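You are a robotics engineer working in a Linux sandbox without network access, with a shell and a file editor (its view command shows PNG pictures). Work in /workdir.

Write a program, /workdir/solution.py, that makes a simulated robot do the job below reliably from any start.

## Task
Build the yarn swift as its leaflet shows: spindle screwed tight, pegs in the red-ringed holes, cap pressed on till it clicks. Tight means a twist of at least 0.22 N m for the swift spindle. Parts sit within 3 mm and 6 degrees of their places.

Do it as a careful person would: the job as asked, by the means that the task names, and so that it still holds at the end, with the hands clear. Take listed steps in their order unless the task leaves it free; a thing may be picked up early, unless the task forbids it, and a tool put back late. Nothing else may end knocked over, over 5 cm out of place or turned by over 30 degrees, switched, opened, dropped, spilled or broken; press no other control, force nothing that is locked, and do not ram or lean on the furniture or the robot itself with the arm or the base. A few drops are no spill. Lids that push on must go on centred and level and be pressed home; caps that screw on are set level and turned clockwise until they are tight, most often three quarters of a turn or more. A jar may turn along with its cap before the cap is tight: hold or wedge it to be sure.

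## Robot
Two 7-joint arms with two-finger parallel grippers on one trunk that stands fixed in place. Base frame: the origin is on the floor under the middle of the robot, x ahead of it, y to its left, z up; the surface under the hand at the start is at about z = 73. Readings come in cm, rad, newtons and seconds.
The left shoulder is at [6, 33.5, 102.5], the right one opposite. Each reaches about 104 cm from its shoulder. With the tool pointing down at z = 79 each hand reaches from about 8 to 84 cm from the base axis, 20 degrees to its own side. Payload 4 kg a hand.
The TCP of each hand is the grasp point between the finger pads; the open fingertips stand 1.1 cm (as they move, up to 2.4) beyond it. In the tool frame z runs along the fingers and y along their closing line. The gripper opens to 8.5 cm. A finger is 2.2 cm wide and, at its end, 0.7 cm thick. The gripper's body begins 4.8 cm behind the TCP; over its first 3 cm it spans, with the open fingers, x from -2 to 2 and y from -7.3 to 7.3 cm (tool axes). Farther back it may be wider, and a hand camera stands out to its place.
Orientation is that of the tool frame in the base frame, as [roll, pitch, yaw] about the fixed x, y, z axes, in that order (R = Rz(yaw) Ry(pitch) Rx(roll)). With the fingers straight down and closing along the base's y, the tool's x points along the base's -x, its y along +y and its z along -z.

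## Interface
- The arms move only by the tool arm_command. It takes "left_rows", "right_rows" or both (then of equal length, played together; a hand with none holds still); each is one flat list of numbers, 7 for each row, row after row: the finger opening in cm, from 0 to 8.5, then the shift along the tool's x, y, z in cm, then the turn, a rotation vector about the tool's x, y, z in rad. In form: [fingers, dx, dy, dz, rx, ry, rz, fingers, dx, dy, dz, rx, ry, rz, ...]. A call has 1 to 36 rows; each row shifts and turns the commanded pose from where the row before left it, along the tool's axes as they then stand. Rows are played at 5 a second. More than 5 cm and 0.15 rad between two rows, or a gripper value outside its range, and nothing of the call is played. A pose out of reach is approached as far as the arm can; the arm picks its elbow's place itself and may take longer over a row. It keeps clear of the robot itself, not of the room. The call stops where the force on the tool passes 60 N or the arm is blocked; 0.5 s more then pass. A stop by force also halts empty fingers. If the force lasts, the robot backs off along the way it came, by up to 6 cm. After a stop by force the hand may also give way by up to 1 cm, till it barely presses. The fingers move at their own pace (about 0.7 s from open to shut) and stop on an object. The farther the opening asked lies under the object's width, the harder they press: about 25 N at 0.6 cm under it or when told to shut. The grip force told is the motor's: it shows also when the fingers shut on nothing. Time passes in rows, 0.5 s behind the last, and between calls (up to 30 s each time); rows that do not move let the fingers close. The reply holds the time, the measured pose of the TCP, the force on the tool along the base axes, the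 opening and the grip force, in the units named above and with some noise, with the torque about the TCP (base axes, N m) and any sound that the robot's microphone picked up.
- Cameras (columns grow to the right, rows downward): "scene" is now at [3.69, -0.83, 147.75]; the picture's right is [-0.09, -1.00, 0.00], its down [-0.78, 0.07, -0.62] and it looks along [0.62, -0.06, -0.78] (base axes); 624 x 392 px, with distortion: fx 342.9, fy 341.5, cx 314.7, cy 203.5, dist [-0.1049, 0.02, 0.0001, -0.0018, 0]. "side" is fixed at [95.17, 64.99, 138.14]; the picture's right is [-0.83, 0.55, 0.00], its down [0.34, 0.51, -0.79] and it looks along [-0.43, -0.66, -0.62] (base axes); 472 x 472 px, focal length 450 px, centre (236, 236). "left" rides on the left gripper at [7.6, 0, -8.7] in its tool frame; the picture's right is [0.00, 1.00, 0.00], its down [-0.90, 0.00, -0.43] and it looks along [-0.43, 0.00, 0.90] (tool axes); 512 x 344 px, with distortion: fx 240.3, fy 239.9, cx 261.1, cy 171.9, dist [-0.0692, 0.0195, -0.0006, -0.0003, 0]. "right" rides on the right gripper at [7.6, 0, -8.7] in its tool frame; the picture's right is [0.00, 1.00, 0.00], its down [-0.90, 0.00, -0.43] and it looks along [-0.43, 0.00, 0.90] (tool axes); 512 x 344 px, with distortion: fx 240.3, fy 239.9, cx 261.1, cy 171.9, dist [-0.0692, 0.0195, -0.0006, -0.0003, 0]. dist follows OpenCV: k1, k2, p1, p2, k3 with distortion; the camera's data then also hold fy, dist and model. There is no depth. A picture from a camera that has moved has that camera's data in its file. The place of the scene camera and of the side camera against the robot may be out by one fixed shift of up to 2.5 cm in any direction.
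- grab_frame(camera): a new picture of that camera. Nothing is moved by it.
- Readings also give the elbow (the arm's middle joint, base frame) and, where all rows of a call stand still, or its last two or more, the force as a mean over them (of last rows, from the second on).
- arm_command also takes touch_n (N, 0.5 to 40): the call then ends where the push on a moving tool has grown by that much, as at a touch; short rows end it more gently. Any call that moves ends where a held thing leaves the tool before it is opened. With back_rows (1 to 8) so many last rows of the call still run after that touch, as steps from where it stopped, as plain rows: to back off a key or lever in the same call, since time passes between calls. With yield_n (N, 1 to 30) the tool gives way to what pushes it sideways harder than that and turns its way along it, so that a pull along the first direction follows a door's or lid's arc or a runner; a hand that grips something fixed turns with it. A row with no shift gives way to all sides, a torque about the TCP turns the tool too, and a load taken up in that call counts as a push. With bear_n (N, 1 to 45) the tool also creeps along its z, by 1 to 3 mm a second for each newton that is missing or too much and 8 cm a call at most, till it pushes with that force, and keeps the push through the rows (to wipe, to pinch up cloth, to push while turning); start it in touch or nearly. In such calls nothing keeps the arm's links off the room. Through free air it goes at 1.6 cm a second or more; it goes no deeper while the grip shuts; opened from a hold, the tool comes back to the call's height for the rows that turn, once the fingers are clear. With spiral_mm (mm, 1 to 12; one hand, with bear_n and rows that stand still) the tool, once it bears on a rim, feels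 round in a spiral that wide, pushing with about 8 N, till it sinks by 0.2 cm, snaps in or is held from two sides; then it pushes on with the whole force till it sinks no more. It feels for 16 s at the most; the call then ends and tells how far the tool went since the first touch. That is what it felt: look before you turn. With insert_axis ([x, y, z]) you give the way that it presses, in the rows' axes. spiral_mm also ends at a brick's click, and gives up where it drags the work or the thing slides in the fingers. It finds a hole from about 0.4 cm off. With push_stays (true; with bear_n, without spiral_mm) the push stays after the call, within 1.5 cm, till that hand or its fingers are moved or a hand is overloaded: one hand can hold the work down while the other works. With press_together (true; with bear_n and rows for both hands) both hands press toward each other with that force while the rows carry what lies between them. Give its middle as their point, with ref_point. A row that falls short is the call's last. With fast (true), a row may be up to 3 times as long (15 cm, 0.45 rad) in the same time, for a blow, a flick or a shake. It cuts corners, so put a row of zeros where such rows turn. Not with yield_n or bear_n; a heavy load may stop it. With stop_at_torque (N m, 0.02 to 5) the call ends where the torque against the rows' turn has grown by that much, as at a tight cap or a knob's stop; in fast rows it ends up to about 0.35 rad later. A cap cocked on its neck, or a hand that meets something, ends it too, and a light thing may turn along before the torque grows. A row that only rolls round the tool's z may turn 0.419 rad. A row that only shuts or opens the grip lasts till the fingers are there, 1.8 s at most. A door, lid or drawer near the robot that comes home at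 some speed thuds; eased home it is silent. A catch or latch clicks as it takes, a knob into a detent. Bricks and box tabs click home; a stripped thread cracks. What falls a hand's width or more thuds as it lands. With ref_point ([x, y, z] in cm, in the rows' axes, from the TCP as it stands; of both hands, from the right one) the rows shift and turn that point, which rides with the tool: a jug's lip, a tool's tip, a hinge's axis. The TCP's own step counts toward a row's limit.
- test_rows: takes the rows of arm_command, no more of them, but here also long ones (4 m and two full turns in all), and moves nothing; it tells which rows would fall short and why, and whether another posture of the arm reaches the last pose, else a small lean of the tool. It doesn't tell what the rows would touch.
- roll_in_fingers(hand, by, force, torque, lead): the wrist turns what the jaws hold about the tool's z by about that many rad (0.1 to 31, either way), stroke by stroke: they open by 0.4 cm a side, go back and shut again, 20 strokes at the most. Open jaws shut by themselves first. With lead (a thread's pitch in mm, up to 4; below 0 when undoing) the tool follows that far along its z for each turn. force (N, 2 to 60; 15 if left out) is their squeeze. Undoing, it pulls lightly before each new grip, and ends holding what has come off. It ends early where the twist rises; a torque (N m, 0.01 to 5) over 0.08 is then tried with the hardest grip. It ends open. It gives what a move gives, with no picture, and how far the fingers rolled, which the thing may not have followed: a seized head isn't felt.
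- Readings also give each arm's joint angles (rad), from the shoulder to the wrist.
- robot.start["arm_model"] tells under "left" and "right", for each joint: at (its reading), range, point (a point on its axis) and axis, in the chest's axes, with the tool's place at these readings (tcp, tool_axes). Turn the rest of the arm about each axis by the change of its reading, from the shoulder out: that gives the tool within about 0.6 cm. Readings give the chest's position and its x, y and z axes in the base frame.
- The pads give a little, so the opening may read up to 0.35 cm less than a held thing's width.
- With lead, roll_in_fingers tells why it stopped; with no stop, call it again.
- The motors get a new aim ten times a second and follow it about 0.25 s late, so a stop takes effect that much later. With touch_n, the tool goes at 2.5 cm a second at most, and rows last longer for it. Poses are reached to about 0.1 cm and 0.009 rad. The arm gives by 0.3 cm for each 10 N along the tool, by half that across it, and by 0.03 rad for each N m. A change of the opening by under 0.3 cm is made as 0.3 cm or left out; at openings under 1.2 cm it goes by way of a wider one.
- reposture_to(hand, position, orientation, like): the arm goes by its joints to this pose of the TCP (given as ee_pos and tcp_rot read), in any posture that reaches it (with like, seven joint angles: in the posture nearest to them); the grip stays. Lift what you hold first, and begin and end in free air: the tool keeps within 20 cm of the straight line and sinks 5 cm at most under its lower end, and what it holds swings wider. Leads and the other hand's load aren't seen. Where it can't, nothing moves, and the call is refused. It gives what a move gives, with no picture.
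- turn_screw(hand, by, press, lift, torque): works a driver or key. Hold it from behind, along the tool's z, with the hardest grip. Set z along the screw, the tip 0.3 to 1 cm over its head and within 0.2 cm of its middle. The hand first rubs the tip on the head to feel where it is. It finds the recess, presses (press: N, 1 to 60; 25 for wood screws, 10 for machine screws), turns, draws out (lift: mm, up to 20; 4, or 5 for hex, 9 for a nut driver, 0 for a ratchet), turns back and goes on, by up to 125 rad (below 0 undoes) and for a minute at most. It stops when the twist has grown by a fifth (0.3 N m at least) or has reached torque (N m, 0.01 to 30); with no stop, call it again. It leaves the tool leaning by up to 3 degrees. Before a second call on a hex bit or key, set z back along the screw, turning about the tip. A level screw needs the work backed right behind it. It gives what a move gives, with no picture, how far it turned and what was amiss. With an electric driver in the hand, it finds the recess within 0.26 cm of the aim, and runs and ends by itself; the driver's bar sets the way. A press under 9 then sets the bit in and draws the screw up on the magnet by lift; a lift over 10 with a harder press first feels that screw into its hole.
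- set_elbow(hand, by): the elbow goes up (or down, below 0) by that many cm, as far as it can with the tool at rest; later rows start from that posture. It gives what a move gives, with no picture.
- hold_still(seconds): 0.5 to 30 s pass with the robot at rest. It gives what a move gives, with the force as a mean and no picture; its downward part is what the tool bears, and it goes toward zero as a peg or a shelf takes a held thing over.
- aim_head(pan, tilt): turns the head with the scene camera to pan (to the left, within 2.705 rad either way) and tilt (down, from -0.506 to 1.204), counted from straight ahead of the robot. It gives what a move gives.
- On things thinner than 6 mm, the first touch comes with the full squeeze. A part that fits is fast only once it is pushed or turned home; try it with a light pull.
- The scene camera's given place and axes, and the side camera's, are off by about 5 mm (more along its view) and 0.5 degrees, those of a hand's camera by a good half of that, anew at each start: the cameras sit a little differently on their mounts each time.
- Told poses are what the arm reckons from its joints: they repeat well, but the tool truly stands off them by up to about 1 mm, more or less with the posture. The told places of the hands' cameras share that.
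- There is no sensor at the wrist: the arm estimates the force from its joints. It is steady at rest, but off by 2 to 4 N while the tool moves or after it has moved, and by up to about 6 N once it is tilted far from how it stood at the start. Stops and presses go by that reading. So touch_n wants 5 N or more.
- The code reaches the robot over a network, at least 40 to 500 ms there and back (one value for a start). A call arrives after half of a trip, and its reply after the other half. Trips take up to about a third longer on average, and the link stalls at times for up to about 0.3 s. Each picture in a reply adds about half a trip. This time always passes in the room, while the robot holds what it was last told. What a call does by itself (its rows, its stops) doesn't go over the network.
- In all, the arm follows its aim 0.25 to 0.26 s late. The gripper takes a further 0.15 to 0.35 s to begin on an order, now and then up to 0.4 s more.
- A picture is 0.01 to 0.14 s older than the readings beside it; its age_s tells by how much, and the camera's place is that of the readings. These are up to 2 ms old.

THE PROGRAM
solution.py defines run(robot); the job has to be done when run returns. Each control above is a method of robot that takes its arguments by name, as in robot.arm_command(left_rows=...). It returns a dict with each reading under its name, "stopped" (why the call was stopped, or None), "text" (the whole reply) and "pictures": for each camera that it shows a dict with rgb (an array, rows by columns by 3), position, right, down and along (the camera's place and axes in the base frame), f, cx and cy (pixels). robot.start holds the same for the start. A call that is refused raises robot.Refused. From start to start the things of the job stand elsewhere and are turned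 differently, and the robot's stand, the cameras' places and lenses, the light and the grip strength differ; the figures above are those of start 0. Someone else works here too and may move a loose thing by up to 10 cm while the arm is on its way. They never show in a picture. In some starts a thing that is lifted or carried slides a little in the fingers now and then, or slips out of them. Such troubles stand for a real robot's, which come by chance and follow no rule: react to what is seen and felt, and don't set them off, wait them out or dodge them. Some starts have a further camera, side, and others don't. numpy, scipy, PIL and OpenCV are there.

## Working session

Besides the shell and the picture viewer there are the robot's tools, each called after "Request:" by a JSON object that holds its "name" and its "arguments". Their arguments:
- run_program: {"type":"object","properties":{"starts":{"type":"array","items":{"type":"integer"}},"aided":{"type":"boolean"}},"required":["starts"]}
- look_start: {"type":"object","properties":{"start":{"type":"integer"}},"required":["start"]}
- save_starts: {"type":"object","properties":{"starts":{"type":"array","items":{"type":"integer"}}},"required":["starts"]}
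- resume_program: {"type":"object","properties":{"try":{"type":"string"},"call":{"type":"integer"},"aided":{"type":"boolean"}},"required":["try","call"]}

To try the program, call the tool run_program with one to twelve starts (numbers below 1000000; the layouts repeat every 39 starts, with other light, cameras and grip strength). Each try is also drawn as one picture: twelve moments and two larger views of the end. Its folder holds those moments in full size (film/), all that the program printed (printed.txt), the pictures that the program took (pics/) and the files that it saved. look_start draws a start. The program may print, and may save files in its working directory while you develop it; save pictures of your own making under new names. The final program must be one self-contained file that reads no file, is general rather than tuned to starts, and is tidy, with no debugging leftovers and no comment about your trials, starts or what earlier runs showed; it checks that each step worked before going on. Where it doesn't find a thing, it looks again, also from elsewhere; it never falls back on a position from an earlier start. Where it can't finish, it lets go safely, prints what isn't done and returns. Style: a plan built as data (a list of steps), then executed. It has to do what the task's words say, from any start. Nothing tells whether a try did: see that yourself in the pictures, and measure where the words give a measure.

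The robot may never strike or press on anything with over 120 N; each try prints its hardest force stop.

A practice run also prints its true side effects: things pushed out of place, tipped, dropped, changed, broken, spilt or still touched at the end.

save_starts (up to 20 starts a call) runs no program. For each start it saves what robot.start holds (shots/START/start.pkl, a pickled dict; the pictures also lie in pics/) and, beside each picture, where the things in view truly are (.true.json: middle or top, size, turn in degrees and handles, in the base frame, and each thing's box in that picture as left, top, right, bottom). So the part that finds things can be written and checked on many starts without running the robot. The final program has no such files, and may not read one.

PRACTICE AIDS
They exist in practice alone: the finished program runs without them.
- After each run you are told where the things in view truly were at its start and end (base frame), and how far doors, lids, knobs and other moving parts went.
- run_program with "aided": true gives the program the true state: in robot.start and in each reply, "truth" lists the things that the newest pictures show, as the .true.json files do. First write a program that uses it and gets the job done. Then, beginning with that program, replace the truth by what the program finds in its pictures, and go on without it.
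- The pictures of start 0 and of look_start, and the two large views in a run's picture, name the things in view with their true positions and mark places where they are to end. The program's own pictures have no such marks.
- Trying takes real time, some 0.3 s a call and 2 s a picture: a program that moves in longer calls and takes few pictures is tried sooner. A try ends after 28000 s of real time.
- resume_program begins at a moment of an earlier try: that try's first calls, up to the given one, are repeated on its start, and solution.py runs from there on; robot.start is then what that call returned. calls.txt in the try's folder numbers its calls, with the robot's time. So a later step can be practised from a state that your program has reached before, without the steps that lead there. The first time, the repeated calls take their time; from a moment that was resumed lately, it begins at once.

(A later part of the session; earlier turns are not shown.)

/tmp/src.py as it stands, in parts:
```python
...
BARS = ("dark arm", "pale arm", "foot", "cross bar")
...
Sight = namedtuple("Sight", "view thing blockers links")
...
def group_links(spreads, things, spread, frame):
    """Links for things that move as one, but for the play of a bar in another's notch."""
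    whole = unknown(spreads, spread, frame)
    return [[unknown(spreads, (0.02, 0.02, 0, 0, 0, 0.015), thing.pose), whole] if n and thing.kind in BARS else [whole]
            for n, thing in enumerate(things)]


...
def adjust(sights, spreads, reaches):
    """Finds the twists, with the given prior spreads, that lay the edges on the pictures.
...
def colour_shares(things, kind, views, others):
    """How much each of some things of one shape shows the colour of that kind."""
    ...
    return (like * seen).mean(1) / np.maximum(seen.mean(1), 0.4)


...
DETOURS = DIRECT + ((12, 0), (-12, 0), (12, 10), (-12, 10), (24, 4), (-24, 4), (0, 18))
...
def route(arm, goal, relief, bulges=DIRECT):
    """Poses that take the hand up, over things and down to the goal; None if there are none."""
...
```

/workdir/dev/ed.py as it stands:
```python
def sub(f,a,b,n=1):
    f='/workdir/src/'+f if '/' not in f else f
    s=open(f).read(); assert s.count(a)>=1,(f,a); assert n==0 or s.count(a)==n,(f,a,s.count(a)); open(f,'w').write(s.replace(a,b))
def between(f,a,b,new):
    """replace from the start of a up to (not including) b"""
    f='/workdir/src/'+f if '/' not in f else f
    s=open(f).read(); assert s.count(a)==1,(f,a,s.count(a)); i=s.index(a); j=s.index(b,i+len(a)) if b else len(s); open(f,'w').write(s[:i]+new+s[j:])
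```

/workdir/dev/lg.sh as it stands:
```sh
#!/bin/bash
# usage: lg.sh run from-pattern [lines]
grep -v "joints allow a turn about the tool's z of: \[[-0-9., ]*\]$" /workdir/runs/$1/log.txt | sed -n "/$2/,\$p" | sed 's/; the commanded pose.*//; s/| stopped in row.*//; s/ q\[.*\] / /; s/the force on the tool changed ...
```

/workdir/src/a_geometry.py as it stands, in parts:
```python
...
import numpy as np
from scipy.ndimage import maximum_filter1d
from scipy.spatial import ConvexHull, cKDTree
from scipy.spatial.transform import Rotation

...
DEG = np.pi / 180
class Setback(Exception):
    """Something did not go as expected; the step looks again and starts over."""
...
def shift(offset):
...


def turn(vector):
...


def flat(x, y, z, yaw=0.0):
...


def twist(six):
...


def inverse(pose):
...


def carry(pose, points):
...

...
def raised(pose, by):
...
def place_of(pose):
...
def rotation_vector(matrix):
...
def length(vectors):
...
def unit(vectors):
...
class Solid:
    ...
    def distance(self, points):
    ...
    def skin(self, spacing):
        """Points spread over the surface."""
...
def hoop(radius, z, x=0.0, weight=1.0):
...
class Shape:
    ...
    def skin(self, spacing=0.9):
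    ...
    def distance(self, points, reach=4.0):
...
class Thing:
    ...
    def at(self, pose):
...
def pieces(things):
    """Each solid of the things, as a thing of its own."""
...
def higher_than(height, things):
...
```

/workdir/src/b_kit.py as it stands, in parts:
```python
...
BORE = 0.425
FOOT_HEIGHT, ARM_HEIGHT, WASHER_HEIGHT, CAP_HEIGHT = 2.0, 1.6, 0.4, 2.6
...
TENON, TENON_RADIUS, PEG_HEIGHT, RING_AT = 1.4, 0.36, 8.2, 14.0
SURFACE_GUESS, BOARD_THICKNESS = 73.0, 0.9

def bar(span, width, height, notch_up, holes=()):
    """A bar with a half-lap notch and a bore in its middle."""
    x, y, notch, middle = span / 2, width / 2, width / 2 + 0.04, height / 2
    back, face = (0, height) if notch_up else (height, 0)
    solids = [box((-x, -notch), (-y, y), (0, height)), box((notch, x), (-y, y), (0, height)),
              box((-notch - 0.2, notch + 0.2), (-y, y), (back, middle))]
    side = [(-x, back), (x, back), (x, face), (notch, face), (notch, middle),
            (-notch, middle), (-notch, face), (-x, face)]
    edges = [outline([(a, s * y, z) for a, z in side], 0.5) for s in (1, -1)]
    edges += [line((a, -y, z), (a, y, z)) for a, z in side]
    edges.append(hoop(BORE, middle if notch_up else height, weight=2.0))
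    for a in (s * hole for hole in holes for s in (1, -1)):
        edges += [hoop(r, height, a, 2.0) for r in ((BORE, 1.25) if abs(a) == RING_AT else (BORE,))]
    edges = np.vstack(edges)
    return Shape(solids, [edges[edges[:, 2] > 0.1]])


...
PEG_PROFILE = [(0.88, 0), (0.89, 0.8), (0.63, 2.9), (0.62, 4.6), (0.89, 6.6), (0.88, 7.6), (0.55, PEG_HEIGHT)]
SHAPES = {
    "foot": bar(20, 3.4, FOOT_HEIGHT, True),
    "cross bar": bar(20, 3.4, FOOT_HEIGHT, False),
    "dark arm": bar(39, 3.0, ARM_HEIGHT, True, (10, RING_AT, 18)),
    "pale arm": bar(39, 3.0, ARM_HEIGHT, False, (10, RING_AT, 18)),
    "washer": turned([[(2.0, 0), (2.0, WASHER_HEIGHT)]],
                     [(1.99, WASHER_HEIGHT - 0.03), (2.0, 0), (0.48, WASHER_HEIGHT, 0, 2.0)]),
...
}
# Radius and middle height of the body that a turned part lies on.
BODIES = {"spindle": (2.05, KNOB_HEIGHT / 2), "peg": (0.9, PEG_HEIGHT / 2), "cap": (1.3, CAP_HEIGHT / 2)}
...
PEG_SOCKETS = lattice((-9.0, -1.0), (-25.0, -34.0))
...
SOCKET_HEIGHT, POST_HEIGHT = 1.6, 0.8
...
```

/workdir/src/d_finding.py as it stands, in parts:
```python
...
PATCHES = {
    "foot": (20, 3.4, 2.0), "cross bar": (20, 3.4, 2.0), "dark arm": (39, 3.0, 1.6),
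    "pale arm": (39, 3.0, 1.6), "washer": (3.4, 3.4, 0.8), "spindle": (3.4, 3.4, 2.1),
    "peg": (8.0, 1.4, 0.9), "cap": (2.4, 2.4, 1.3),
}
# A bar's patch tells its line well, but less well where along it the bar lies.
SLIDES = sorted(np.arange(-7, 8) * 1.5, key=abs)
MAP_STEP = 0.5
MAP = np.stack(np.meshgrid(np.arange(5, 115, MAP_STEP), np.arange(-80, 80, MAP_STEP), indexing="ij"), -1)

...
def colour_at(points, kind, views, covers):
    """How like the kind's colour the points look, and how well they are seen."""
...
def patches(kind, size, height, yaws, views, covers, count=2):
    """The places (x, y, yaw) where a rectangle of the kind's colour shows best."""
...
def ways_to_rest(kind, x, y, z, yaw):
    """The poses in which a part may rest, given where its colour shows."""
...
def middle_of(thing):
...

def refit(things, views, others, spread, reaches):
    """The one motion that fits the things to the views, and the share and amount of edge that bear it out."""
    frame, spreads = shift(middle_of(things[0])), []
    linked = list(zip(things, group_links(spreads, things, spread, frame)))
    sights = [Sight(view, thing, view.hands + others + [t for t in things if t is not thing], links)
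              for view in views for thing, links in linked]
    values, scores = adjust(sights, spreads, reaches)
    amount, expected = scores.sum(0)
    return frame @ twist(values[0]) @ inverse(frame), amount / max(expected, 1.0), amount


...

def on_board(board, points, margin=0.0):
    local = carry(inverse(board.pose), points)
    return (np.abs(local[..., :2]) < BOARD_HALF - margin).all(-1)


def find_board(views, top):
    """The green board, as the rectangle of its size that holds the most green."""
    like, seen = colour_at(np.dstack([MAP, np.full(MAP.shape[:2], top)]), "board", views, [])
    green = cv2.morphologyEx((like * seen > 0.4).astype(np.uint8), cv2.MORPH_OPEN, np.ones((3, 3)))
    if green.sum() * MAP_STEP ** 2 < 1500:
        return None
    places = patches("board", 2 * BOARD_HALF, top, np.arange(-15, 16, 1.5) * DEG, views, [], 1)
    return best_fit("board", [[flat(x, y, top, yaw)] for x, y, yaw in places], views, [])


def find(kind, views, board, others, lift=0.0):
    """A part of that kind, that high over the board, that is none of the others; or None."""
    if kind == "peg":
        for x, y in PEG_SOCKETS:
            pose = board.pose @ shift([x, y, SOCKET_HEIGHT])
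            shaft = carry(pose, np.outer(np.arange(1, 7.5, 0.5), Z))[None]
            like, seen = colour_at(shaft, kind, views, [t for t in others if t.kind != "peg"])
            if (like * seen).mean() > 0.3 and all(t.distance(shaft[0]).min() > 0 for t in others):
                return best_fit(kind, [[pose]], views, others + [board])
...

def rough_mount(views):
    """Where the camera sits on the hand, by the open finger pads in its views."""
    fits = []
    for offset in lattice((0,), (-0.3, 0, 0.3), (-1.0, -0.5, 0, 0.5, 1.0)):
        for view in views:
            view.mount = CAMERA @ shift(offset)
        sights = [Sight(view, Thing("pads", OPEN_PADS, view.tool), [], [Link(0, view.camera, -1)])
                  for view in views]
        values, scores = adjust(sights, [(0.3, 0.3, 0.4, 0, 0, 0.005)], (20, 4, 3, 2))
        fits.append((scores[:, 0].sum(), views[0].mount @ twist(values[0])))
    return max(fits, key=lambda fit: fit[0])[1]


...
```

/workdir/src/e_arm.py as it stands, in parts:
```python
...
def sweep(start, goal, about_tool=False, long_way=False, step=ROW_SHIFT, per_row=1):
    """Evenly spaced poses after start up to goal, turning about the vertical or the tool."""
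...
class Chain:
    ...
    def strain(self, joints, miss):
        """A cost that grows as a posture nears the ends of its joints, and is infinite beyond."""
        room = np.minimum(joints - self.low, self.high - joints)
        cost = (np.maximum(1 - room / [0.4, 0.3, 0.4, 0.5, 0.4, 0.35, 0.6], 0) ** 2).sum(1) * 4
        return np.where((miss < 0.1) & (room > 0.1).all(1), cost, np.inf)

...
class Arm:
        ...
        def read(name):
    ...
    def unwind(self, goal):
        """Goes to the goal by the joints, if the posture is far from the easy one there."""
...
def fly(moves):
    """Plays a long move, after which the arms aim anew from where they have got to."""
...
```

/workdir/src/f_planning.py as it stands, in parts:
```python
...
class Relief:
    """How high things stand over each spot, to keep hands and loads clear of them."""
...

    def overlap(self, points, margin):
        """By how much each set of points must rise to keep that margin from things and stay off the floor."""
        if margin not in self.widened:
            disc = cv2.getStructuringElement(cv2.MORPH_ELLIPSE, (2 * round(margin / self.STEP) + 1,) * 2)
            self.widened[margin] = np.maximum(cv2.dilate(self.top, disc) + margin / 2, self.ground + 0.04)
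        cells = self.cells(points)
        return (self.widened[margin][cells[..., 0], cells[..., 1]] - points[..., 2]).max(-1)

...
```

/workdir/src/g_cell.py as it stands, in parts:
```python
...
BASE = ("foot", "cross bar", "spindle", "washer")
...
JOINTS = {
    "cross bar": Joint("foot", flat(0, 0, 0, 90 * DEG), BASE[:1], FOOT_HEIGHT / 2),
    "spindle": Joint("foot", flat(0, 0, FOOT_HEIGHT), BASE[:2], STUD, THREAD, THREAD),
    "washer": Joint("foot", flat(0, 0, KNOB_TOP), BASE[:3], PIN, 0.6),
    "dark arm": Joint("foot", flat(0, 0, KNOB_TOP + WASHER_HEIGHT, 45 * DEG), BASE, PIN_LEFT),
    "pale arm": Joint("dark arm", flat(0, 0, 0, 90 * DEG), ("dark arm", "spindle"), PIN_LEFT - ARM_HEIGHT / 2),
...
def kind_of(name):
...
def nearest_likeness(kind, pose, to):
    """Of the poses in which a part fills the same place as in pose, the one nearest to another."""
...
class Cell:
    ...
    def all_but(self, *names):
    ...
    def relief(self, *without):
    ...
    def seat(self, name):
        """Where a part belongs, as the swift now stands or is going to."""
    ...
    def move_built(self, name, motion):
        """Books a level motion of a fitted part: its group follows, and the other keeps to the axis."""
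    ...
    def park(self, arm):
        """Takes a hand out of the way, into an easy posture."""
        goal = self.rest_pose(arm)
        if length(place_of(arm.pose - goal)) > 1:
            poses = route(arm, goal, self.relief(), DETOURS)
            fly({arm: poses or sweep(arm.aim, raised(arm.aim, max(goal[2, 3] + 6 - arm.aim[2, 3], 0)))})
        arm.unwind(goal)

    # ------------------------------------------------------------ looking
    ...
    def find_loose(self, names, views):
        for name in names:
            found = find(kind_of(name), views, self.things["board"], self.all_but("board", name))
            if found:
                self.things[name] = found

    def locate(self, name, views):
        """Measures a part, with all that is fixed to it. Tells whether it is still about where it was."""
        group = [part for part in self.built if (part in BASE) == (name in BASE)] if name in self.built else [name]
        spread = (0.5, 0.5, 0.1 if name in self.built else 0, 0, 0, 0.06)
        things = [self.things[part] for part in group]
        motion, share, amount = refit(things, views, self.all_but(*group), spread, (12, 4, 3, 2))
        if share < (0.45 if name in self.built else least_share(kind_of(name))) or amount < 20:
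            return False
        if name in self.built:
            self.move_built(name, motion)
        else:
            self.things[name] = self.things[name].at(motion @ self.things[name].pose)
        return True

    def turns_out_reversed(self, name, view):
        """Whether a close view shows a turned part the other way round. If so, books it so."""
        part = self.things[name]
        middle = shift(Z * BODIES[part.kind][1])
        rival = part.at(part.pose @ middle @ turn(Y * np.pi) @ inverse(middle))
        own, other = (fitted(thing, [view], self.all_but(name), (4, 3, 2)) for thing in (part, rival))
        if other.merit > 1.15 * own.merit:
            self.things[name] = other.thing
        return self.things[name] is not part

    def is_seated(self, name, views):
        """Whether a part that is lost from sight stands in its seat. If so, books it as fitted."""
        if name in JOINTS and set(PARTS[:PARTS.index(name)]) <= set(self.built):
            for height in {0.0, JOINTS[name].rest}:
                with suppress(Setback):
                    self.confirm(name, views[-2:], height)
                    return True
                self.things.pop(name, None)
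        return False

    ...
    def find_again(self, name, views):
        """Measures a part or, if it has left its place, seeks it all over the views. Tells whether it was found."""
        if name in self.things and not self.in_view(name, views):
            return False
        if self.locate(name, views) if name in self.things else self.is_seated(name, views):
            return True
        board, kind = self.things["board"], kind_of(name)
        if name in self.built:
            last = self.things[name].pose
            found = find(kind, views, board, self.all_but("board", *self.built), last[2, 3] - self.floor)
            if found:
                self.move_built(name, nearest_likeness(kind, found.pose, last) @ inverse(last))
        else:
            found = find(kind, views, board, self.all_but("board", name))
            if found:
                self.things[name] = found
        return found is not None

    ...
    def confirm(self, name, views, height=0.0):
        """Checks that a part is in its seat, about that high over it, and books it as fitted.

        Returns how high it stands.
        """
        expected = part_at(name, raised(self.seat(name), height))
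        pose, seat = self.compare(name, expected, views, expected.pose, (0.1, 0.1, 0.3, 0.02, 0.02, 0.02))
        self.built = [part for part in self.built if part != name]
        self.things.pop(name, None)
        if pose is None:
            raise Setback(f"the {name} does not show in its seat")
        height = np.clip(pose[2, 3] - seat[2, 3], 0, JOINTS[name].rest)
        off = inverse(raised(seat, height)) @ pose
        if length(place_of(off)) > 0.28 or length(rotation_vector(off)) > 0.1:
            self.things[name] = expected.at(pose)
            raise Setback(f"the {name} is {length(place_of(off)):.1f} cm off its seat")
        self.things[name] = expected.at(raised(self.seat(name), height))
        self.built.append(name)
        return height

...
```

```bash
cd /workdir && cat > /tmp/e.py <<'EOF'
exec(open('dev/ed.py').read())
sub('g_cell.py','''        if pose is None:
            raise Setback(f"the {name} does not show in its seat")
        height = np.clip(pose[2, 3] - seat[2, 3], 0, JOINTS[name].rest)
        off = inverse(raised(seat, height)) @ pose
        if length(place_of(off)) > 0.28 or length(rotation_vector(off)) > 0.1:
''','''        if pose is None or colour_shares([expected.at(pose)], expected.kind, views, self.all_but())[0] < 0.1:
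            raise Setback(f"the {name} does not show in its seat")
        height = np.clip(pose[2, 3] - seat[2, 3], 0, JOINTS[name].rest)
        off = inverse(raised(seat, height)) @ pose
        if length(place_of(off)) > 0.28 or length(rotation_vector(off)) > (0.075 if name in BARS else 0.1):
''')
sub('g_cell.py','''        if length(place_of(arm.pose - goal)) > 1:
            poses = route(arm, goal, self.relief(), DETOURS)
            fly({arm: poses or sweep(arm.aim, raised(arm.aim, max(goal[2, 3] + 6 - arm.aim[2, 3], 0)))})
        arm.unwind(goal)
''','''        for _ in range(4):
            if length(place_of(arm.pose - goal)) < 1:
                break
            poses = route(arm, goal, self.relief(), DETOURS)
            if poses is None and arm.pose[2, 3] > goal[2, 3] + 4:
                break
            inward = unit((arm.chain.shoulder - place_of(arm.aim)) * [1, 1, 0])
            fly({arm: poses or sweep(arm.aim, shift(3 * inward + 9 * Z) @ arm.aim, step=2.5)})
        arm.unwind(goal)
''')
sub('e_arm.py','[0.4, 0.3, 0.4, 0.5, 0.4, 0.35, 0.6]','[0.4, 0.3, 0.4, 0.7, 0.4, 0.35, 0.6]')
EOF
python3 /tmp/e.py; grep -h "compare" -A1 runs/02[23]*/log.txt | grep -c fit; bash dev/lg.sh 023_start49 "DROP" 150 | cut -c1-200 | tail -70
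```

```text
686
=== dropped spindle at call 57
  SETBACK in fit: dropped
recover spindle
  #58 t134.3 l n1  p[43.06, 46.02, 99.7] w5.92 F[1.0, -0.1, 1.7] M[0.11, 0.09, -0.09]  
  #59 t135.3 r n1  p[65.23, 2.45, 82.09] w4.97 F[-0.2, 3.4, 1.9] M[-0.65, 0.06, -0.24]  
  #60 t137.1 r n6  p[65.2, 2.5, 87.07] w4.97 F[1.5, 3.2, -0.4] M[-0.39, 0.2, -0.08]  
search  
watch left   
  #61 t140.9 l n13  p[60.76, 20.17, 83.4] w8.51 F[-1.7, 0.1, -0.3] M[0.26, -0.18, -0.15] 
find_again foot 
locate foot 
     fit10 locate [ 0.06  -0.018  0.018 -0.    -0.    -0.   ] [ 0.004 -0.01   0.     0.    -0.     0.001] foot:119/145 cros:147/161
find_again spindle 
compare spindle    
     fit11 compare [-0.042  0.01   0.003 -0.005  0.006  0.   ] [ 0.022  0.033 -0.019  0.001 -0.    -0.   ] [-0.     0.002  0.     0.    -0.     0.001] [0.   0.   0.05 0.   0.   0.  ] spin:17/130 foot:
compare spindle    
     fit12 compare [ 0.026  0.061  0.601 -0.007  0.005 -0.   ] [-0.005 -0.008 -0.011  0.001 -0.     0.   ] [-0.     0.     0.     0.    -0.     0.001] [-0.     0.     0.041  0.     0.     0.   ] spin:
park left
  #63 t144.8 l n13  p[43.07, 46.05, 99.68] w8.51 F[0.6, 0.2, 1.2] M[0.22, -0.05, -0.29] 
park right
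  #64 t151.0 r n28  p[42.88, -46.0, 99.84] w4.97 F[2.1, -0.7, 0.4] M[0.11, 0.46, -0.15] 
  #65 t154.9 l n13  p[57.27, 14.23, 100.85] w8.51 F[-0.6, 1.1, -0.7] M[-0.02, 0.0, -0.07] 
  #65 t154.9 r n13  p[56.55, -29.68, 100.93] w8.51 F[1.3, -0.3, 0.0] M[-0.02, 0.12, -0.14] 
find_again spindle 
compare spindle    
     fit13 compare [-0.021 -0.019 -0.014  0.001 -0.002 -0.   ] [ 0.051 -0.019 -0.031  0.    -0.    -0.   ] [ 0.004  0.005  0.    -0.     0.    -0.006] [ 0.    0.    0.01 -0.    0.    0.  ] [0. 0. 0. 0
compare spindle    
     fit14 compare [-0.038 -0.003  0.012 -0.     0.001 -0.   ] [ 0.007 -0.001 -0.025  0.    -0.    -0.   ] [ 0.004  0.004  0.    -0.     0.    -0.007] [ 0.     0.     0.022 -0.     0.     0.   ] [0. 0
fit spindle
set_aside spindle 
pick spindle [right cost 5.3 open 6.4]
  #68 t160.3 r n13  p[64.97, -4.83, 82.15] w6.44 F[1.4, -1.5, 1.1] M[-0.02, 0.13, 0.0] 
locate spindle 
     fit15 locate [-0.017  0.122 -0.     0.    -0.     0.055] spin:21/142
  SETBACK in pick: the spindle is not where it was
  SETBACK in set_aside: the spindle is not where it was
  SETBACK in fit: the spindle is not where it was
recover spindle
  #70 t161.7 r n1  p[64.97, -4.83, 82.16] w7.92 F[1.5, -1.6, 0.9] M[0.01, 0.17, 0.02]  
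  #71 t163.5 r n6  p[64.87, -4.83, 87.14] w7.92 F[1.4, -0.8, 0.3] M[0.02, 0.3, -0.14]  
search  
watch right   
watch left   
  #72 t171.0 l n12  p[59.76, 9.8, 85.61] w8.51 F[-0.3, 0.0, 0.5] M[0.31, 0.01, -0.27] 
find_again foot 
locate foot 
     fit16 locate [ 0.069 -0.009  0.012 -0.     0.     0.   ] [ 0.001 -0.003  0.     0.    -0.     0.001] foot:100/121 cros:136/145
find_again spindle 
locate spindle 
     fit17 locate [ 0.106  0.736  0.    -0.     0.     0.016] spin:38/136
fit spindle
set_aside spindle 
pick spindle [left cost 5.2 open 6.4]
park right
  #74 t174.5 r n5  p[64.85, -4.86, 87.47] w8.51 F[2.5, -0.4, -1.8] M[-0.12, 0.44, -0.25]  
park left
  #75 t179.1 l n15  p[42.93, 45.97, 99.67] w6.41 F[0.5, -1.0, -0.5] M[0.42, 0.0, -0.17] 
  SETBACK in travel: the left hand has no free way
  SETBACK in pick: the left hand has no free way
  SETBACK in set_aside: the left hand has no free way
  SETBACK in fit: the left hand has no free way
=== gave up at call 75
      foot       [59.58  1.85 73.85]  179.3
      cross bar  [59.58  1.85 73.85]  -90.7
      spindle    [64.7  -4.38 75.9 ] [0.06 1.   0.  ] 81.7
give_up left
park left
give_up right
park right
  #76 t180.9 r n5  p[64.79, -4.99, 88.25] w8.51 F[0.2, 0.7, -0.6] M[-0.25, 0.05, -0.04]  
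```

```bash
cd /workdir && cat dev/show.py; for r in 023_start43 023_start45 023_start46; do echo $r; grep -n "DROP\|look \|=== " runs/$r/log.txt | sed -n '/DROP dark/,$p' | head -14 | tr '\n' ';'; echo; done
```

```text
exec(open('/workdir/dev/lib.py').read())
ims=[]
for spec in sys.argv[1:]:
    run,*calls=spec.split(':'); P=pics(run)
    for c in calls:
        p=[p for p in P if p['call']>=int(c)][0]
        im=p['rgb'][:,:,::-1].copy(); cv2.putText(im,f'{run} #{p["call"]}',(2,14),0,0.5,(255,0,255)); ims.append(im)
while len(ims)%3: ims.append(ims[0]*0)
cv2.imwrite('/tmp/m.png',np.vstack([np.hstack(ims[i:i+3]) for i in range(0,len(ims),3)]))
023_start43
309:DROP dark arm [-0.04  1.68];312:=== dropped dark arm at call 138;321:  #143 look left pic37;334:  #147 look left pic38;335:  #148 look right pic39;341:  #150 look left pic40;342:  #151 look right pic41;348:  #153 look left pic42;349:  #154 look right pic43;355:  #156 look left pic44;356:  #157 look right pic45;364:  #161 look left pic46;365:  #162 look right pic47;373:  #166 look left pic48;
023_start45
398:DROP dark arm [-0.59  0.22];401:=== dropped dark arm at call 169;410:  #174 look right pic41;423:  #178 look left pic42;424:  #179 look right pic43;430:  #181 look left pic44;431:  #182 look right pic45;437:  #184 look left pic46;438:  #185 look right pic47;444:  #187 look left pic48;445:  #188 look right pic49;451:  #190 look left pic50;452:  #191 look right pic51;458:  #193 look left pic52;
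023_start46
356:DROP dark arm [-3.26  0.12];359:=== dropped dark arm at call 154;368:  #159 look right pic37;380:  #162 look left pic38;381:  #163 look right pic39;387:  #165 look left pic40;388:  #166 look right pic41;394:  #168 look left pic42;395:  #169 look right pic43;402:  #171 look left pic44;403:  #172 look right pic45;410:  #174 look left pic46;411:  #175 look right pic47;418:  #177 look left pic48;
```

```bash
cd /workdir && python3 dev/show.py 023_start43:143:153 023_start45:174:184 023_start46:159:169
```

```text
(no output)
```

View /tmp/m.png

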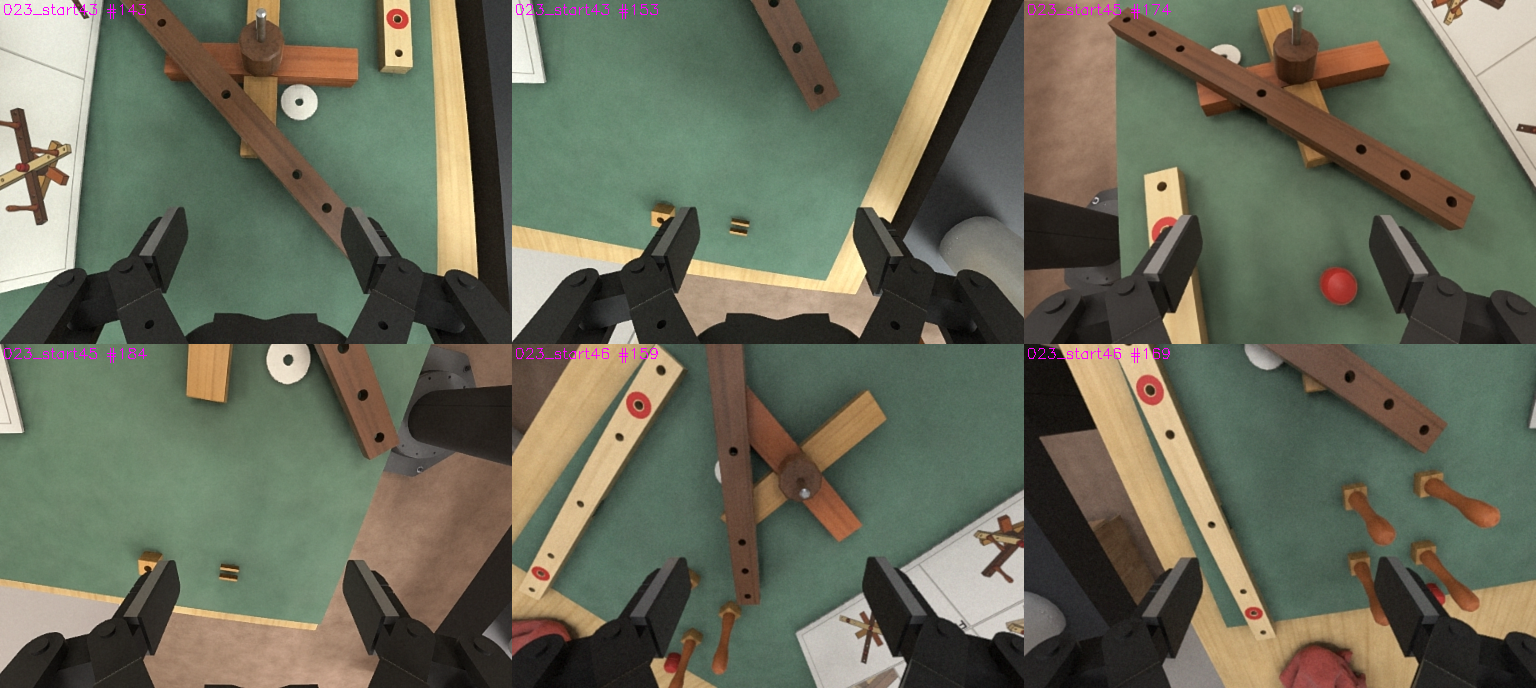

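```bash
cd /workdir && cp -r src /tmp/src_before_perch && cat > /tmp/e.py <<'EOF'
exec(open('dev/ed.py').read())
sub('a_geometry.py','from scipy.ndimage import maximum_filter1d\n','from scipy.ndimage import maximum_filter1d\nfrom scipy.optimize import linprog\n')
sub('b_kit.py','def bar(span, width, height, notch_up, holes=()):','def bar(span, width, height, notch_up, holes=(), rings=()):')
sub('b_kit.py','''    for a in (s * hole for hole in holes for s in (1, -1)):
        edges += [hoop(r, height, a, 2.0) for r in ((BORE, 1.25) if abs(a) == RING_AT else (BORE,))]
''','''    for radius, places in ((BORE, holes), (1.25, rings)):
        edges += [hoop(radius, height, s * a, 2.0) for a in places for s in (1, -1)]
''')
sub('b_kit.py','''SHAPES = {
    "foot": bar(20, 3.4, FOOT_HEIGHT, True),
    "cross bar": bar(20, 3.4, FOOT_HEIGHT, False),
    "dark arm": bar(39, 3.0, ARM_HEIGHT, True, (10, RING_AT, 18)),
    "pale arm": bar(39, 3.0, ARM_HEIGHT, False, (10, RING_AT, 18)),
''','''FOOT_SIZE, ARM_SIZE, HOLES = (20, 3.4, FOOT_HEIGHT), (39, 3.0, ARM_HEIGHT), (10, RING_AT, 18)
SHAPES = {
    "foot": bar(*FOOT_SIZE, True),
    "cross bar": bar(*FOOT_SIZE, False),
    "dark arm": bar(*ARM_SIZE, True, HOLES, [RING_AT]),
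    "pale arm": bar(*ARM_SIZE, False, HOLES, [RING_AT]),
''')
sub('b_kit.py','''# Radius and middle height''','''# A bar that lies upside down counts as one of another shape.
OVERTURNED = {"foot": bar(*FOOT_SIZE, False), "cross bar": bar(*FOOT_SIZE, True),
              "dark arm": bar(*ARM_SIZE, False, HOLES), "pale arm": bar(*ARM_SIZE, True, HOLES)}
# Radius and middle height''')
sub('d_finding.py','''    "foot": (20, 3.4, 2.0), "cross bar": (20, 3.4, 2.0), "dark arm": (39, 3.0, 1.6),
    "pale arm": (39, 3.0, 1.6), "washer": (3.4, 3.4, 0.8), "spindle": (3.4, 3.4, 2.1),
    "peg": (8.0, 1.4, 0.9), "cap": (2.4, 2.4, 1.3),
''','''    "foot": FOOT_SIZE, "cross bar": FOOT_SIZE, "dark arm": ARM_SIZE, "pale arm": ARM_SIZE,
    "washer": (3.4, 3.4, 0.8), "spindle": (3.4, 3.4, 2.1), "peg": (8.0, 1.4, 0.9), "cap": (2.4, 2.4, 1.3),
''')
sub('d_finding.py','''MAP_STEP = 0.5
''','''# Heights over the board at which a fallen part may lie: partly on it, on the base, or on the arms.
PERCHES = (1.0, 2.0, 4.0, 7.0)
MAP_STEP = 0.5
''')
between('d_finding.py','def refit(','def on_board(','''def refit(things, views, others, spread, reaches, axes=np.eye(4)):
    """The one motion that fits the things to the views, and the share and amount of edge that bear it out."""
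    frame, spreads = shift(middle_of(things[0]) - place_of(axes)) @ axes, []
    linked = list(zip(things, group_links(spreads, things, spread, frame)))
    sights = [Sight(view, thing, view.hands + others + [t for t in things if t is not thing], links)
              for view in views for thing, links in linked]
    values, scores = adjust(sights, spreads, reaches)
    amount, expected = scores.sum(0)
    return frame @ twist(values[0]) @ inverse(frame), amount / max(expected, 1.0), amount


Fit = namedtuple("Fit", "thing share amount merit")


def is_askew(thing):
    """Whether a thing neither stands upright nor lies level."""
    return length(thing.pose[2, :2]) > 0.003 and abs(thing.pose[2, 2]) > 0.003


def fitted(thing, views, others, reaches):
    """A resting thing, slid and turned to fit the views. One that lies askew may also rise and tip."""
    spread, axes = (0.6, 0.6, 0, 0, 0, 0.15), np.eye(4)
    if is_askew(thing):
        size = thing.shape.high - thing.shape.low
        spread, axes = (0.5, 0.5, 0.5, *1.2 / np.maximum(np.roll(size, 1), np.roll(size, 2)).clip(6)), thing.pose
    motion, share, amount = refit([thing], views, others, spread, reaches, axes)
    return Fit(thing.at(motion @ thing.pose), share, amount, amount * share ** 2)


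def least_share(kind):
    """The share of its edges that a thing must show, to count as seen. A bar's long ones prove little."""
    return 0.62 if kind in BARS else 0.36


def best_fit(guesses, views, others, possible=lambda thing: True):
    """Of several lists of guesses at a thing, the fit that the views bear out best; None if none is."""
    def ranked(fits):
        return sorted(fits, key=lambda fit: -fit.merit)

    fits = []
    for things in guesses:
        if len(things) > 4:
            things = [fit.thing for fit in ranked(fitted(thing, views, others, (5,)) for thing in things)[:4]]
        new = [fitted(thing, views, others, (12, 4, 3, 2)) for thing in things]
        fits = ranked(fits + [fit for fit in new if fit.amount > 15 and possible(fit.thing)])
        if fits and fits[0].share > 0.7:
            break
    return fits[0] if fits and fits[0].share > least_share(fits[0].thing.kind) - 0.04 else None


''')
sub('d_finding.py','''    return best_fit("board", [[flat(x, y, top, yaw)] for x, y, yaw in places], views, [])
''','''    fit = best_fit([[Thing("board", SHAPES["board"], flat(x, y, top, yaw))] for x, y, yaw in places], views, [])
    return fit and fit.thing
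''')
between('d_finding.py','def find(kind','def rough_mount','''def peg_in_socket(views, board, others):
    """The fit of a peg that stands in a socket of the board and is none of the others; or None."""
    for x, y in PEG_SOCKETS:
        peg = Thing("peg", SHAPES["peg"], board.pose @ shift([x, y, SOCKET_HEIGHT]))
        shaft = carry(peg.pose, np.outer(np.arange(1, 7.5, 0.5), Z))[None]
        like, seen = colour_at(shaft, "peg", views, [t for t in others if t.kind != "peg"])
        if (like * seen).mean() > 0.3 and all(t.distance(shaft[0]).min() > 0 for t in others):
            return best_fit([[peg]], views, others + [board])
    return None


def guesses_at(kind, views, covers, top):
    """Lists of guesses at a part that rests at that height, by where its colour shows."""
    span, width, height = PATCHES[kind]
    yaws = np.arange(0, 180, 120 / span if span > width else 180) * DEG
    slides = [along for along in SLIDES if abs(along) < (0.3 * span if kind in BARS else 1)]
    return [[Thing(kind, SHAPES[kind], pose @ shift(X * along)) for pose in ways_to_rest(kind, x, y, top, yaw)]
            for x, y, yaw in patches(kind, (span, width), top + height, yaws, views, covers) for along in slides]


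def has_own_colour(thing, views, others):
    """Whether a part shows the colour of its kind, more than that of its twin in size."""
    shares = {twin: colour_shares([thing], twin, views, others)[0]
              for twin in PATCHES if PATCHES[twin] == PATCHES[thing.kind]}
    return shares[thing.kind] >= max(0.15, *shares.values())


def find_level(kind, views, board, others, lift=0.0):
    """The fit of a part that rests square, that high over the board or on the table beside it; or None."""
    top, guesses = board.pose[2, 3] + lift, []
    for things in guesses_at(kind, views, others, top):
        for on in {bool(on_board(board, middle_of(things[0]), margin)) for margin in (-2.5, 2.5)}:
            guesses.append([thing.at(raised(thing.pose, 0 if on else -BOARD_THICKNESS)) for thing in things])

    def possible(thing):
        sunk = thing.skin()[:, 2].min() < top - 0.5
        over_board = on_board(board, middle_of(thing), -0.5 if sunk else -1.0)
        return sunk != over_board and has_own_colour(thing, views, others)

    in_socket = kind == "peg" and peg_in_socket(views, board, others)
    return in_socket or best_fit(guesses, views, others + [board], possible)


def settled(thing, relief):
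    """The thing, let down on to what is under it and tipped till it rests there."""
    for _ in range(2):
        points, middle = thing.skin(0.7), middle_of(thing)
        levers = np.c_[np.ones(len(points)), (points - middle)[:, :2]]
        rise, along_x, along_y = linprog((1, 0, 0), -levers, points[:, 2] - relief.height(points),
                                         bounds=((None, None), (-0.3, 0.3), (-0.3, 0.3))).x
        thing = thing.at(shift(middle + Z * rise) @ turn([along_y, -along_x, 0]) @ shift(-middle) @ thing.pose)
    return thing


def find_perched(kind, views, board, others):
    """The fit of a part that lies on other things or leans on them; or None."""
    top = board.pose[2, 3]
    broad = [piece for piece in pieces(others) if (piece.shape.high - piece.shape.low)[:2].min() > 1]
    relief, guesses = Relief(broad + [board], top - BOARD_THICKNESS), []
    for lift in PERCHES:
        for things in guesses_at(kind, views, higher_than(top + lift + PATCHES[kind][2], others), top + lift):
            for across in (0, -0.5, 0.5) if kind in BARS else (0,):
                rested = [(thing, settled(thing.at(thing.pose @ shift(Y * across)), relief)) for thing in things]
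                guesses.append([new for old, new in rested if abs(middle_of(new)[2] - middle_of(old)[2]) < 2])
    guesses = list(filter(None, guesses))
    guesses.sort(key=lambda things: -colour_shares(things, kind, views, others).max())
    return best_fit([things + [other_way_up(thing) for thing in things if kind in BARS] for things in guesses[:12]],
                    views, others + [board], lambda thing: has_own_colour(thing, views, others))


def other_way_up(thing):
    """The part, turned over where it lies."""
    if thing.kind in BARS:
        return Thing(thing.kind, (SHAPES if is_overturned(thing) else OVERTURNED)[thing.kind], thing.pose)
    middle = shift(Z * BODIES[thing.kind][1])
    return thing.at(thing.pose @ middle @ turn(Y * np.pi) @ inverse(middle))


def is_overturned(thing):
    return thing.shape is not SHAPES[thing.kind]


def find_anyhow(kind, views, board, others):
    """The fit of a part that may have fallen, however it has come to lie; or None."""
    level = find_level(kind, views, board, others)
    if level and level.share > 0.75:
        return level
    perched = find_perched(kind, views, board, others)
    return perched if perched and (not level or perched.merit > 1.15 * level.merit) else level


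''')
sub('f_planning.py','''    def overlap(self, points, margin):''','''    def height(self, points):
        cells = tuple(self.cells(points).T)
        return np.maximum(self.top[cells], self.ground[cells])

    def overlap(self, points, margin):''')
sub('g_cell.py','''            found = find(kind_of(name), views, self.things["board"], self.all_but("board", name))
            if found:
                self.things[name] = found
''','''            found = find_level(kind_of(name), views, self.things["board"], self.all_but("board", name))
            if found:
                self.things[name] = found.thing
''')
sub('g_cell.py','''            found = find(kind, views, board, self.all_but("board", *self.built), last[2, 3] - self.floor)
            if found:
                self.move_built(name, nearest_likeness(kind, found.pose, last) @ inverse(last))
        else:
            found = find(kind, views, board, self.all_but("board", name))
            if found:
                self.things[name] = found
''','''            found = find_level(kind, views, board, self.all_but("board", *self.built), last[2, 3] - self.floor)
            if found:
                self.move_built(name, nearest_likeness(kind, found.thing.pose, last) @ inverse(last))
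        else:
            found = find_anyhow(kind, views, board, self.all_but("board", name))
            if found:
                self.things[name] = found.thing
''')
between('g_cell.py','    def locate(','    def is_seated','''    def locate(self, name, views):
        """Measures a part, with all that is fixed to it. Tells whether it is still about where it was."""
        if name not in self.built:
            fit = fitted(self.things[name], views, self.all_but(name), (12, 4, 3, 2))
            if fit.share > least_share(fit.thing.kind) and fit.amount > 20:
                self.things[name] = fit.thing
            return self.things[name] is fit.thing
        group = [part for part in self.built if (part in BASE) == (name in BASE)]
        motion, share, amount = refit([self.things[part] for part in group], views, self.all_but(*group),
                                      (0.5, 0.5, 0.1, 0, 0, 0.06), (12, 4, 3, 2))
        if share < 0.45 or amount < 20:
            return False
        self.move_built(name, motion)
        return True

    def turns_out_reversed(self, name, view):
        """Whether a close view shows a part the other way round. If so, books it so."""
        part = self.things[name]
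        own, other = (fitted(thing, [view], self.all_but(name), (4, 3, 2)) for thing in (part, other_way_up(part)))
        if other.merit > 1.15 * own.merit:
            self.things[name] = other.thing
        return self.things[name] is not part

''')
EOF
python3 /tmp/e.py; cat dev/watch_test.py | head -30; for r in 022_start71 023_start40 023_start41 023_start42 023_start44 023_start49; do echo $r; ls runs/$r | grep state | tr '\n' ' '; grep -n "DROP\|look \|=== \|SETBACK" runs/$r/log.txt | tail -42 | sed 's/^[0-9]*: *//; s/ pic[0-9]*//; s/look //' | tr '\n' ';' | cut -c1-900; echo; done
```

```text
exec(open('/workdir/dev/lib.py').read())
def cases(pattern, failed_only=True):
    for d in sorted(glob.glob('/workdir/runs/'+pattern)):
        if not os.path.exists(d+'/log.txt'): continue
        L=open(d+'/log.txt').read().split('\n'); last={}; name=None; call=None
        for i,l in enumerate(L):
            if l.startswith('=== '): call=int(l.split()[-1])
            if l.startswith('fit '): name=l[4:].strip()
            m=re.match(r'\s+#(\d+) t\S+ \S+ ([lr]) .*p(\[[^\]]*\]) w(\S+) .*?(q\[[^\]]*\])?\s*(stopped.*)?$',l)
            if m:
                s=last.setdefault(m[2],{}); s['p']=eval(m[3]); s['w']=float(m[4])
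                q=re.search(r'q(\[[^\]]*\])',l)
                if q: s['q']=eval(q[1])
            if l.startswith('watch') and name and call and L[i-1].lstrip().startswith('#'):
                nxt=[x for x in L[i+1:i+5] if x.startswith('lower')]
                failed=L[i+1].startswith('lower')
                if nxt and (failed or not failed_only):
                    look=int([re.search(r'#(\d+) look',x)[1] for x in L[i:i+12] if ' look ' in x][0])
                    yield os.path.basename(d),call,name,l.split()[1],{k:dict(v) for k,v in last.items()},look,failed
def setup(run,call,name,side,last,look):
    cell,S=job_from(run,call); helper=cell.arms[side=='right']; arm=helper.other
    v=pic(run,look)
    for a in cell.arms:
        s=last[a.side[0]]; q=np.array(s['q'])
        P=v.tool if a is arm else a.chain.forward(q[None])[0][0]
        if a is helper:
            P[:3,3]=s['p']
            if length(place_of(a.aim)-s['p'])<0.5: P=a.aim
            elif length(place_of(cell.rest_pose(a))-s['p'])<0.5: P=cell.rest_pose(a)
        a.pose=a.aim=P; a.joints=a.chain.approach(q[None],P[None],5,0)[0][0]; a.width=a.opening=min(s['w'],8.5)
022_start71
state_13.pkl state_164.pkl state_24.pkl #107 right;#109 left;#110 right;#112 left;#113 right;#115 left;#116 right;SETBACK in search: the cross bar does not show anywhere;SETBACK in recover: the cross bar does not show anywhere;#118 left;#122 left;#123 right;#125 left;#126 right;#128 left;#129 right;#131 left;#132 right;#134 left;#135 right;#137 left;#138 right;SETBACK in search: the cross bar does not show anywhere;SETBACK in recover: the cross bar does not show anywhere;#140 right;#142 left;#144 left;#148 left;#149 right;#151 left;#152 right;#154 left;#155 right;#157 left;#158 right;#160 left;#161 right;#163 left;#164 right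;SETBACK in search: the cross bar does not show anywhere;SETBACK in recover: the cross bar does not show anywhere;=== gave up at call 164;

023_start40
state_13.pkl state_24.pkl state_63.pkl #3 left;#4 right;#6 left;#7 right;#9 left;#10 right;#12 left;#13 right;=== look_round parts at call 13;#15 left;#24 left;=== set_out foot at call 24;#26 left;SETBACK in travel: the left hand did not get there (stopped in row 9 (left hand): the held thing left the tool; the commanded pose is now the measured one);SETBACK in fit: the left hand did not get there (stopped in row 9 (left hand): the held thing left the tool; the commanded pose is now the measured one);#36 left;#39 right;SETBACK ink: the cross bar is not where it was;SETBACK in set_aside: the cross bar is not where it was;SETBACK in fit: the cross bar is not where it was;#43 left;#47 left;#48 right;#50 left;#51 right;#53 left;#54 right;#56 left;#57 right;#59 left;#60 right;#62 left;#63 right;SETBACK in search: the cross bar does not show anywhere;SETBACK in recover: the cross bar does not show anywhere;=== gave up at call 63;

023_start41
state_106.pkl state_129.pkl state_13.pkl state_149.pkl state_159.pkl state_164.pkl state_191.pkl state_213.pkl state_238.pkl state_261.pkl state_271.pkl state_284.pkl state_34.pkl state_54.pkl state_88.pkl #201 right;#202 left;#205 right;#206 left;#209 right;#212 right;#213 left;=== fit peg 2 at call 213;#215 right;#223 right;#224 left;#228 right;#229 left;#234 right;#237 right;#238 left;=== fit peg 3 at call 238;#240 right;SETBACK in travel: the right hand has no free way;SETBACK in fit: the right hand has no free way;#248 left;#251 right;#252 left;#254 right;#255 left;#257 right;#260 right;#261 left;=== fit peg 4 at call 261;#263 right;DROP cap [ 0.12 -0.52];=== dropped cap at call 271;SETBACK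 in fit: dropped;#275 left;SETBACK in set_aside: no hand can take the cap as it lies;SETBACK in fit: no hand can take the cap as it lies;#280 right;#282 left;#284 right;SETBACK ink: the cap is not where it was;SETBACK in fit: the cap is not where it was;=== gave up at call 284;

023_start42
state_113.pkl state_123.pkl state_13.pkl state_169.pkl state_32.pkl state_53.pkl state_71.pkl state_90.pkl SETBACK in fit: dropped;#127 right;#131 left;#132 right;SETBACK in compare: the foot is not where it was;#134 left;#135 right;#137 left;#138 right;SETBACK in compare: the foot is not where it was;#140 left;#141 right;SETBACK in compare: the foot is not where it was;#143 left;#144 right;SETBACK in compare: the foot is not where it was;#146 left;#147 right;SETBACK in compare: the foot is not where it was;SETBACK in search: the dark arm does not show anywhere;SETBACK in recover: the dark arm does not show anywhere;#149 right;#153 left;#154 right;SETBACK in compare: the foot is not where it was;#156 left;#157 right;#159 left;#160 right;SETBACK in compare: the foot is not where it was;#162 left;#163 right;SETBACK in compare: the foot is not where it was;#165 left;#166 right;SETBACK in compare: the foot is not where it was;#168 left;#169 right;SETBACK in compare: the foot is not where it was;S

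023_start44
state_104.pkl state_124.pkl state_13.pkl state_147.pkl state_157.pkl state_203.pkl state_37.pkl state_58.pkl state_85.pkl #135 right;#136 left;#138 right;#139 left;#146 right;#147 left;=== fit dark arm at call 147;#149 right;DROP pale arm [0.82 1.16];=== dropped pale arm at call 157;SETBACK in fit: dropped;#161 left;#165 left;#166 right;#168 left;#169 right;#171 left;#172 right;#174 left;#175 right;#177 left;#178 right;#180 left;#181 right;SETBACK in search: the pale arm does not show anywhere;SETBACK in recover: the pale arm does not show anywhere;#183 left;#187 left;#188 right;#190 left;#191 right;#193 left;#194 right;#196 left;#197 right;#199 left;#200 right;#202 left;#203 right;SETBACK in search: the pale arm does not show anywhere;SETBACK in recover: the pale arm does not show anywhere;=== gave up at call 203;

023_start49
state_14.pkl state_25.pkl state_47.pkl state_57.pkl state_75.pkl #4 left;#5 right;#7 left;#8 right;#10 left;#11 right;#13 left;#14 right;=== look_round parts at call 14;#16 left;#25 left;=== set_out foot at call 25;#27 left;#34 left;#35 right;#38 left;#39 right;#46 left;#47 right;=== fit cross bar at call 47;#50 right;DROP spindle [5.96 1.5 ];=== dropped spindle at call 57;SETBACK in fit: dropped;#62 left;#66 left;#67 right;#69 right;SETBACK ink: the spindle is not where it was;SETBACK in set_aside: the spindle is not where it was;SETBACK in fit: the spindle is not where it was;#73 left;SETBACK in travel: the left hand has no free way;SETBACK ink: the left hand has no free way;SETBACK in set_aside: the left hand has no free way;SETBACK in fit: the left hand has no free way;=== gave up at call 75;
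```

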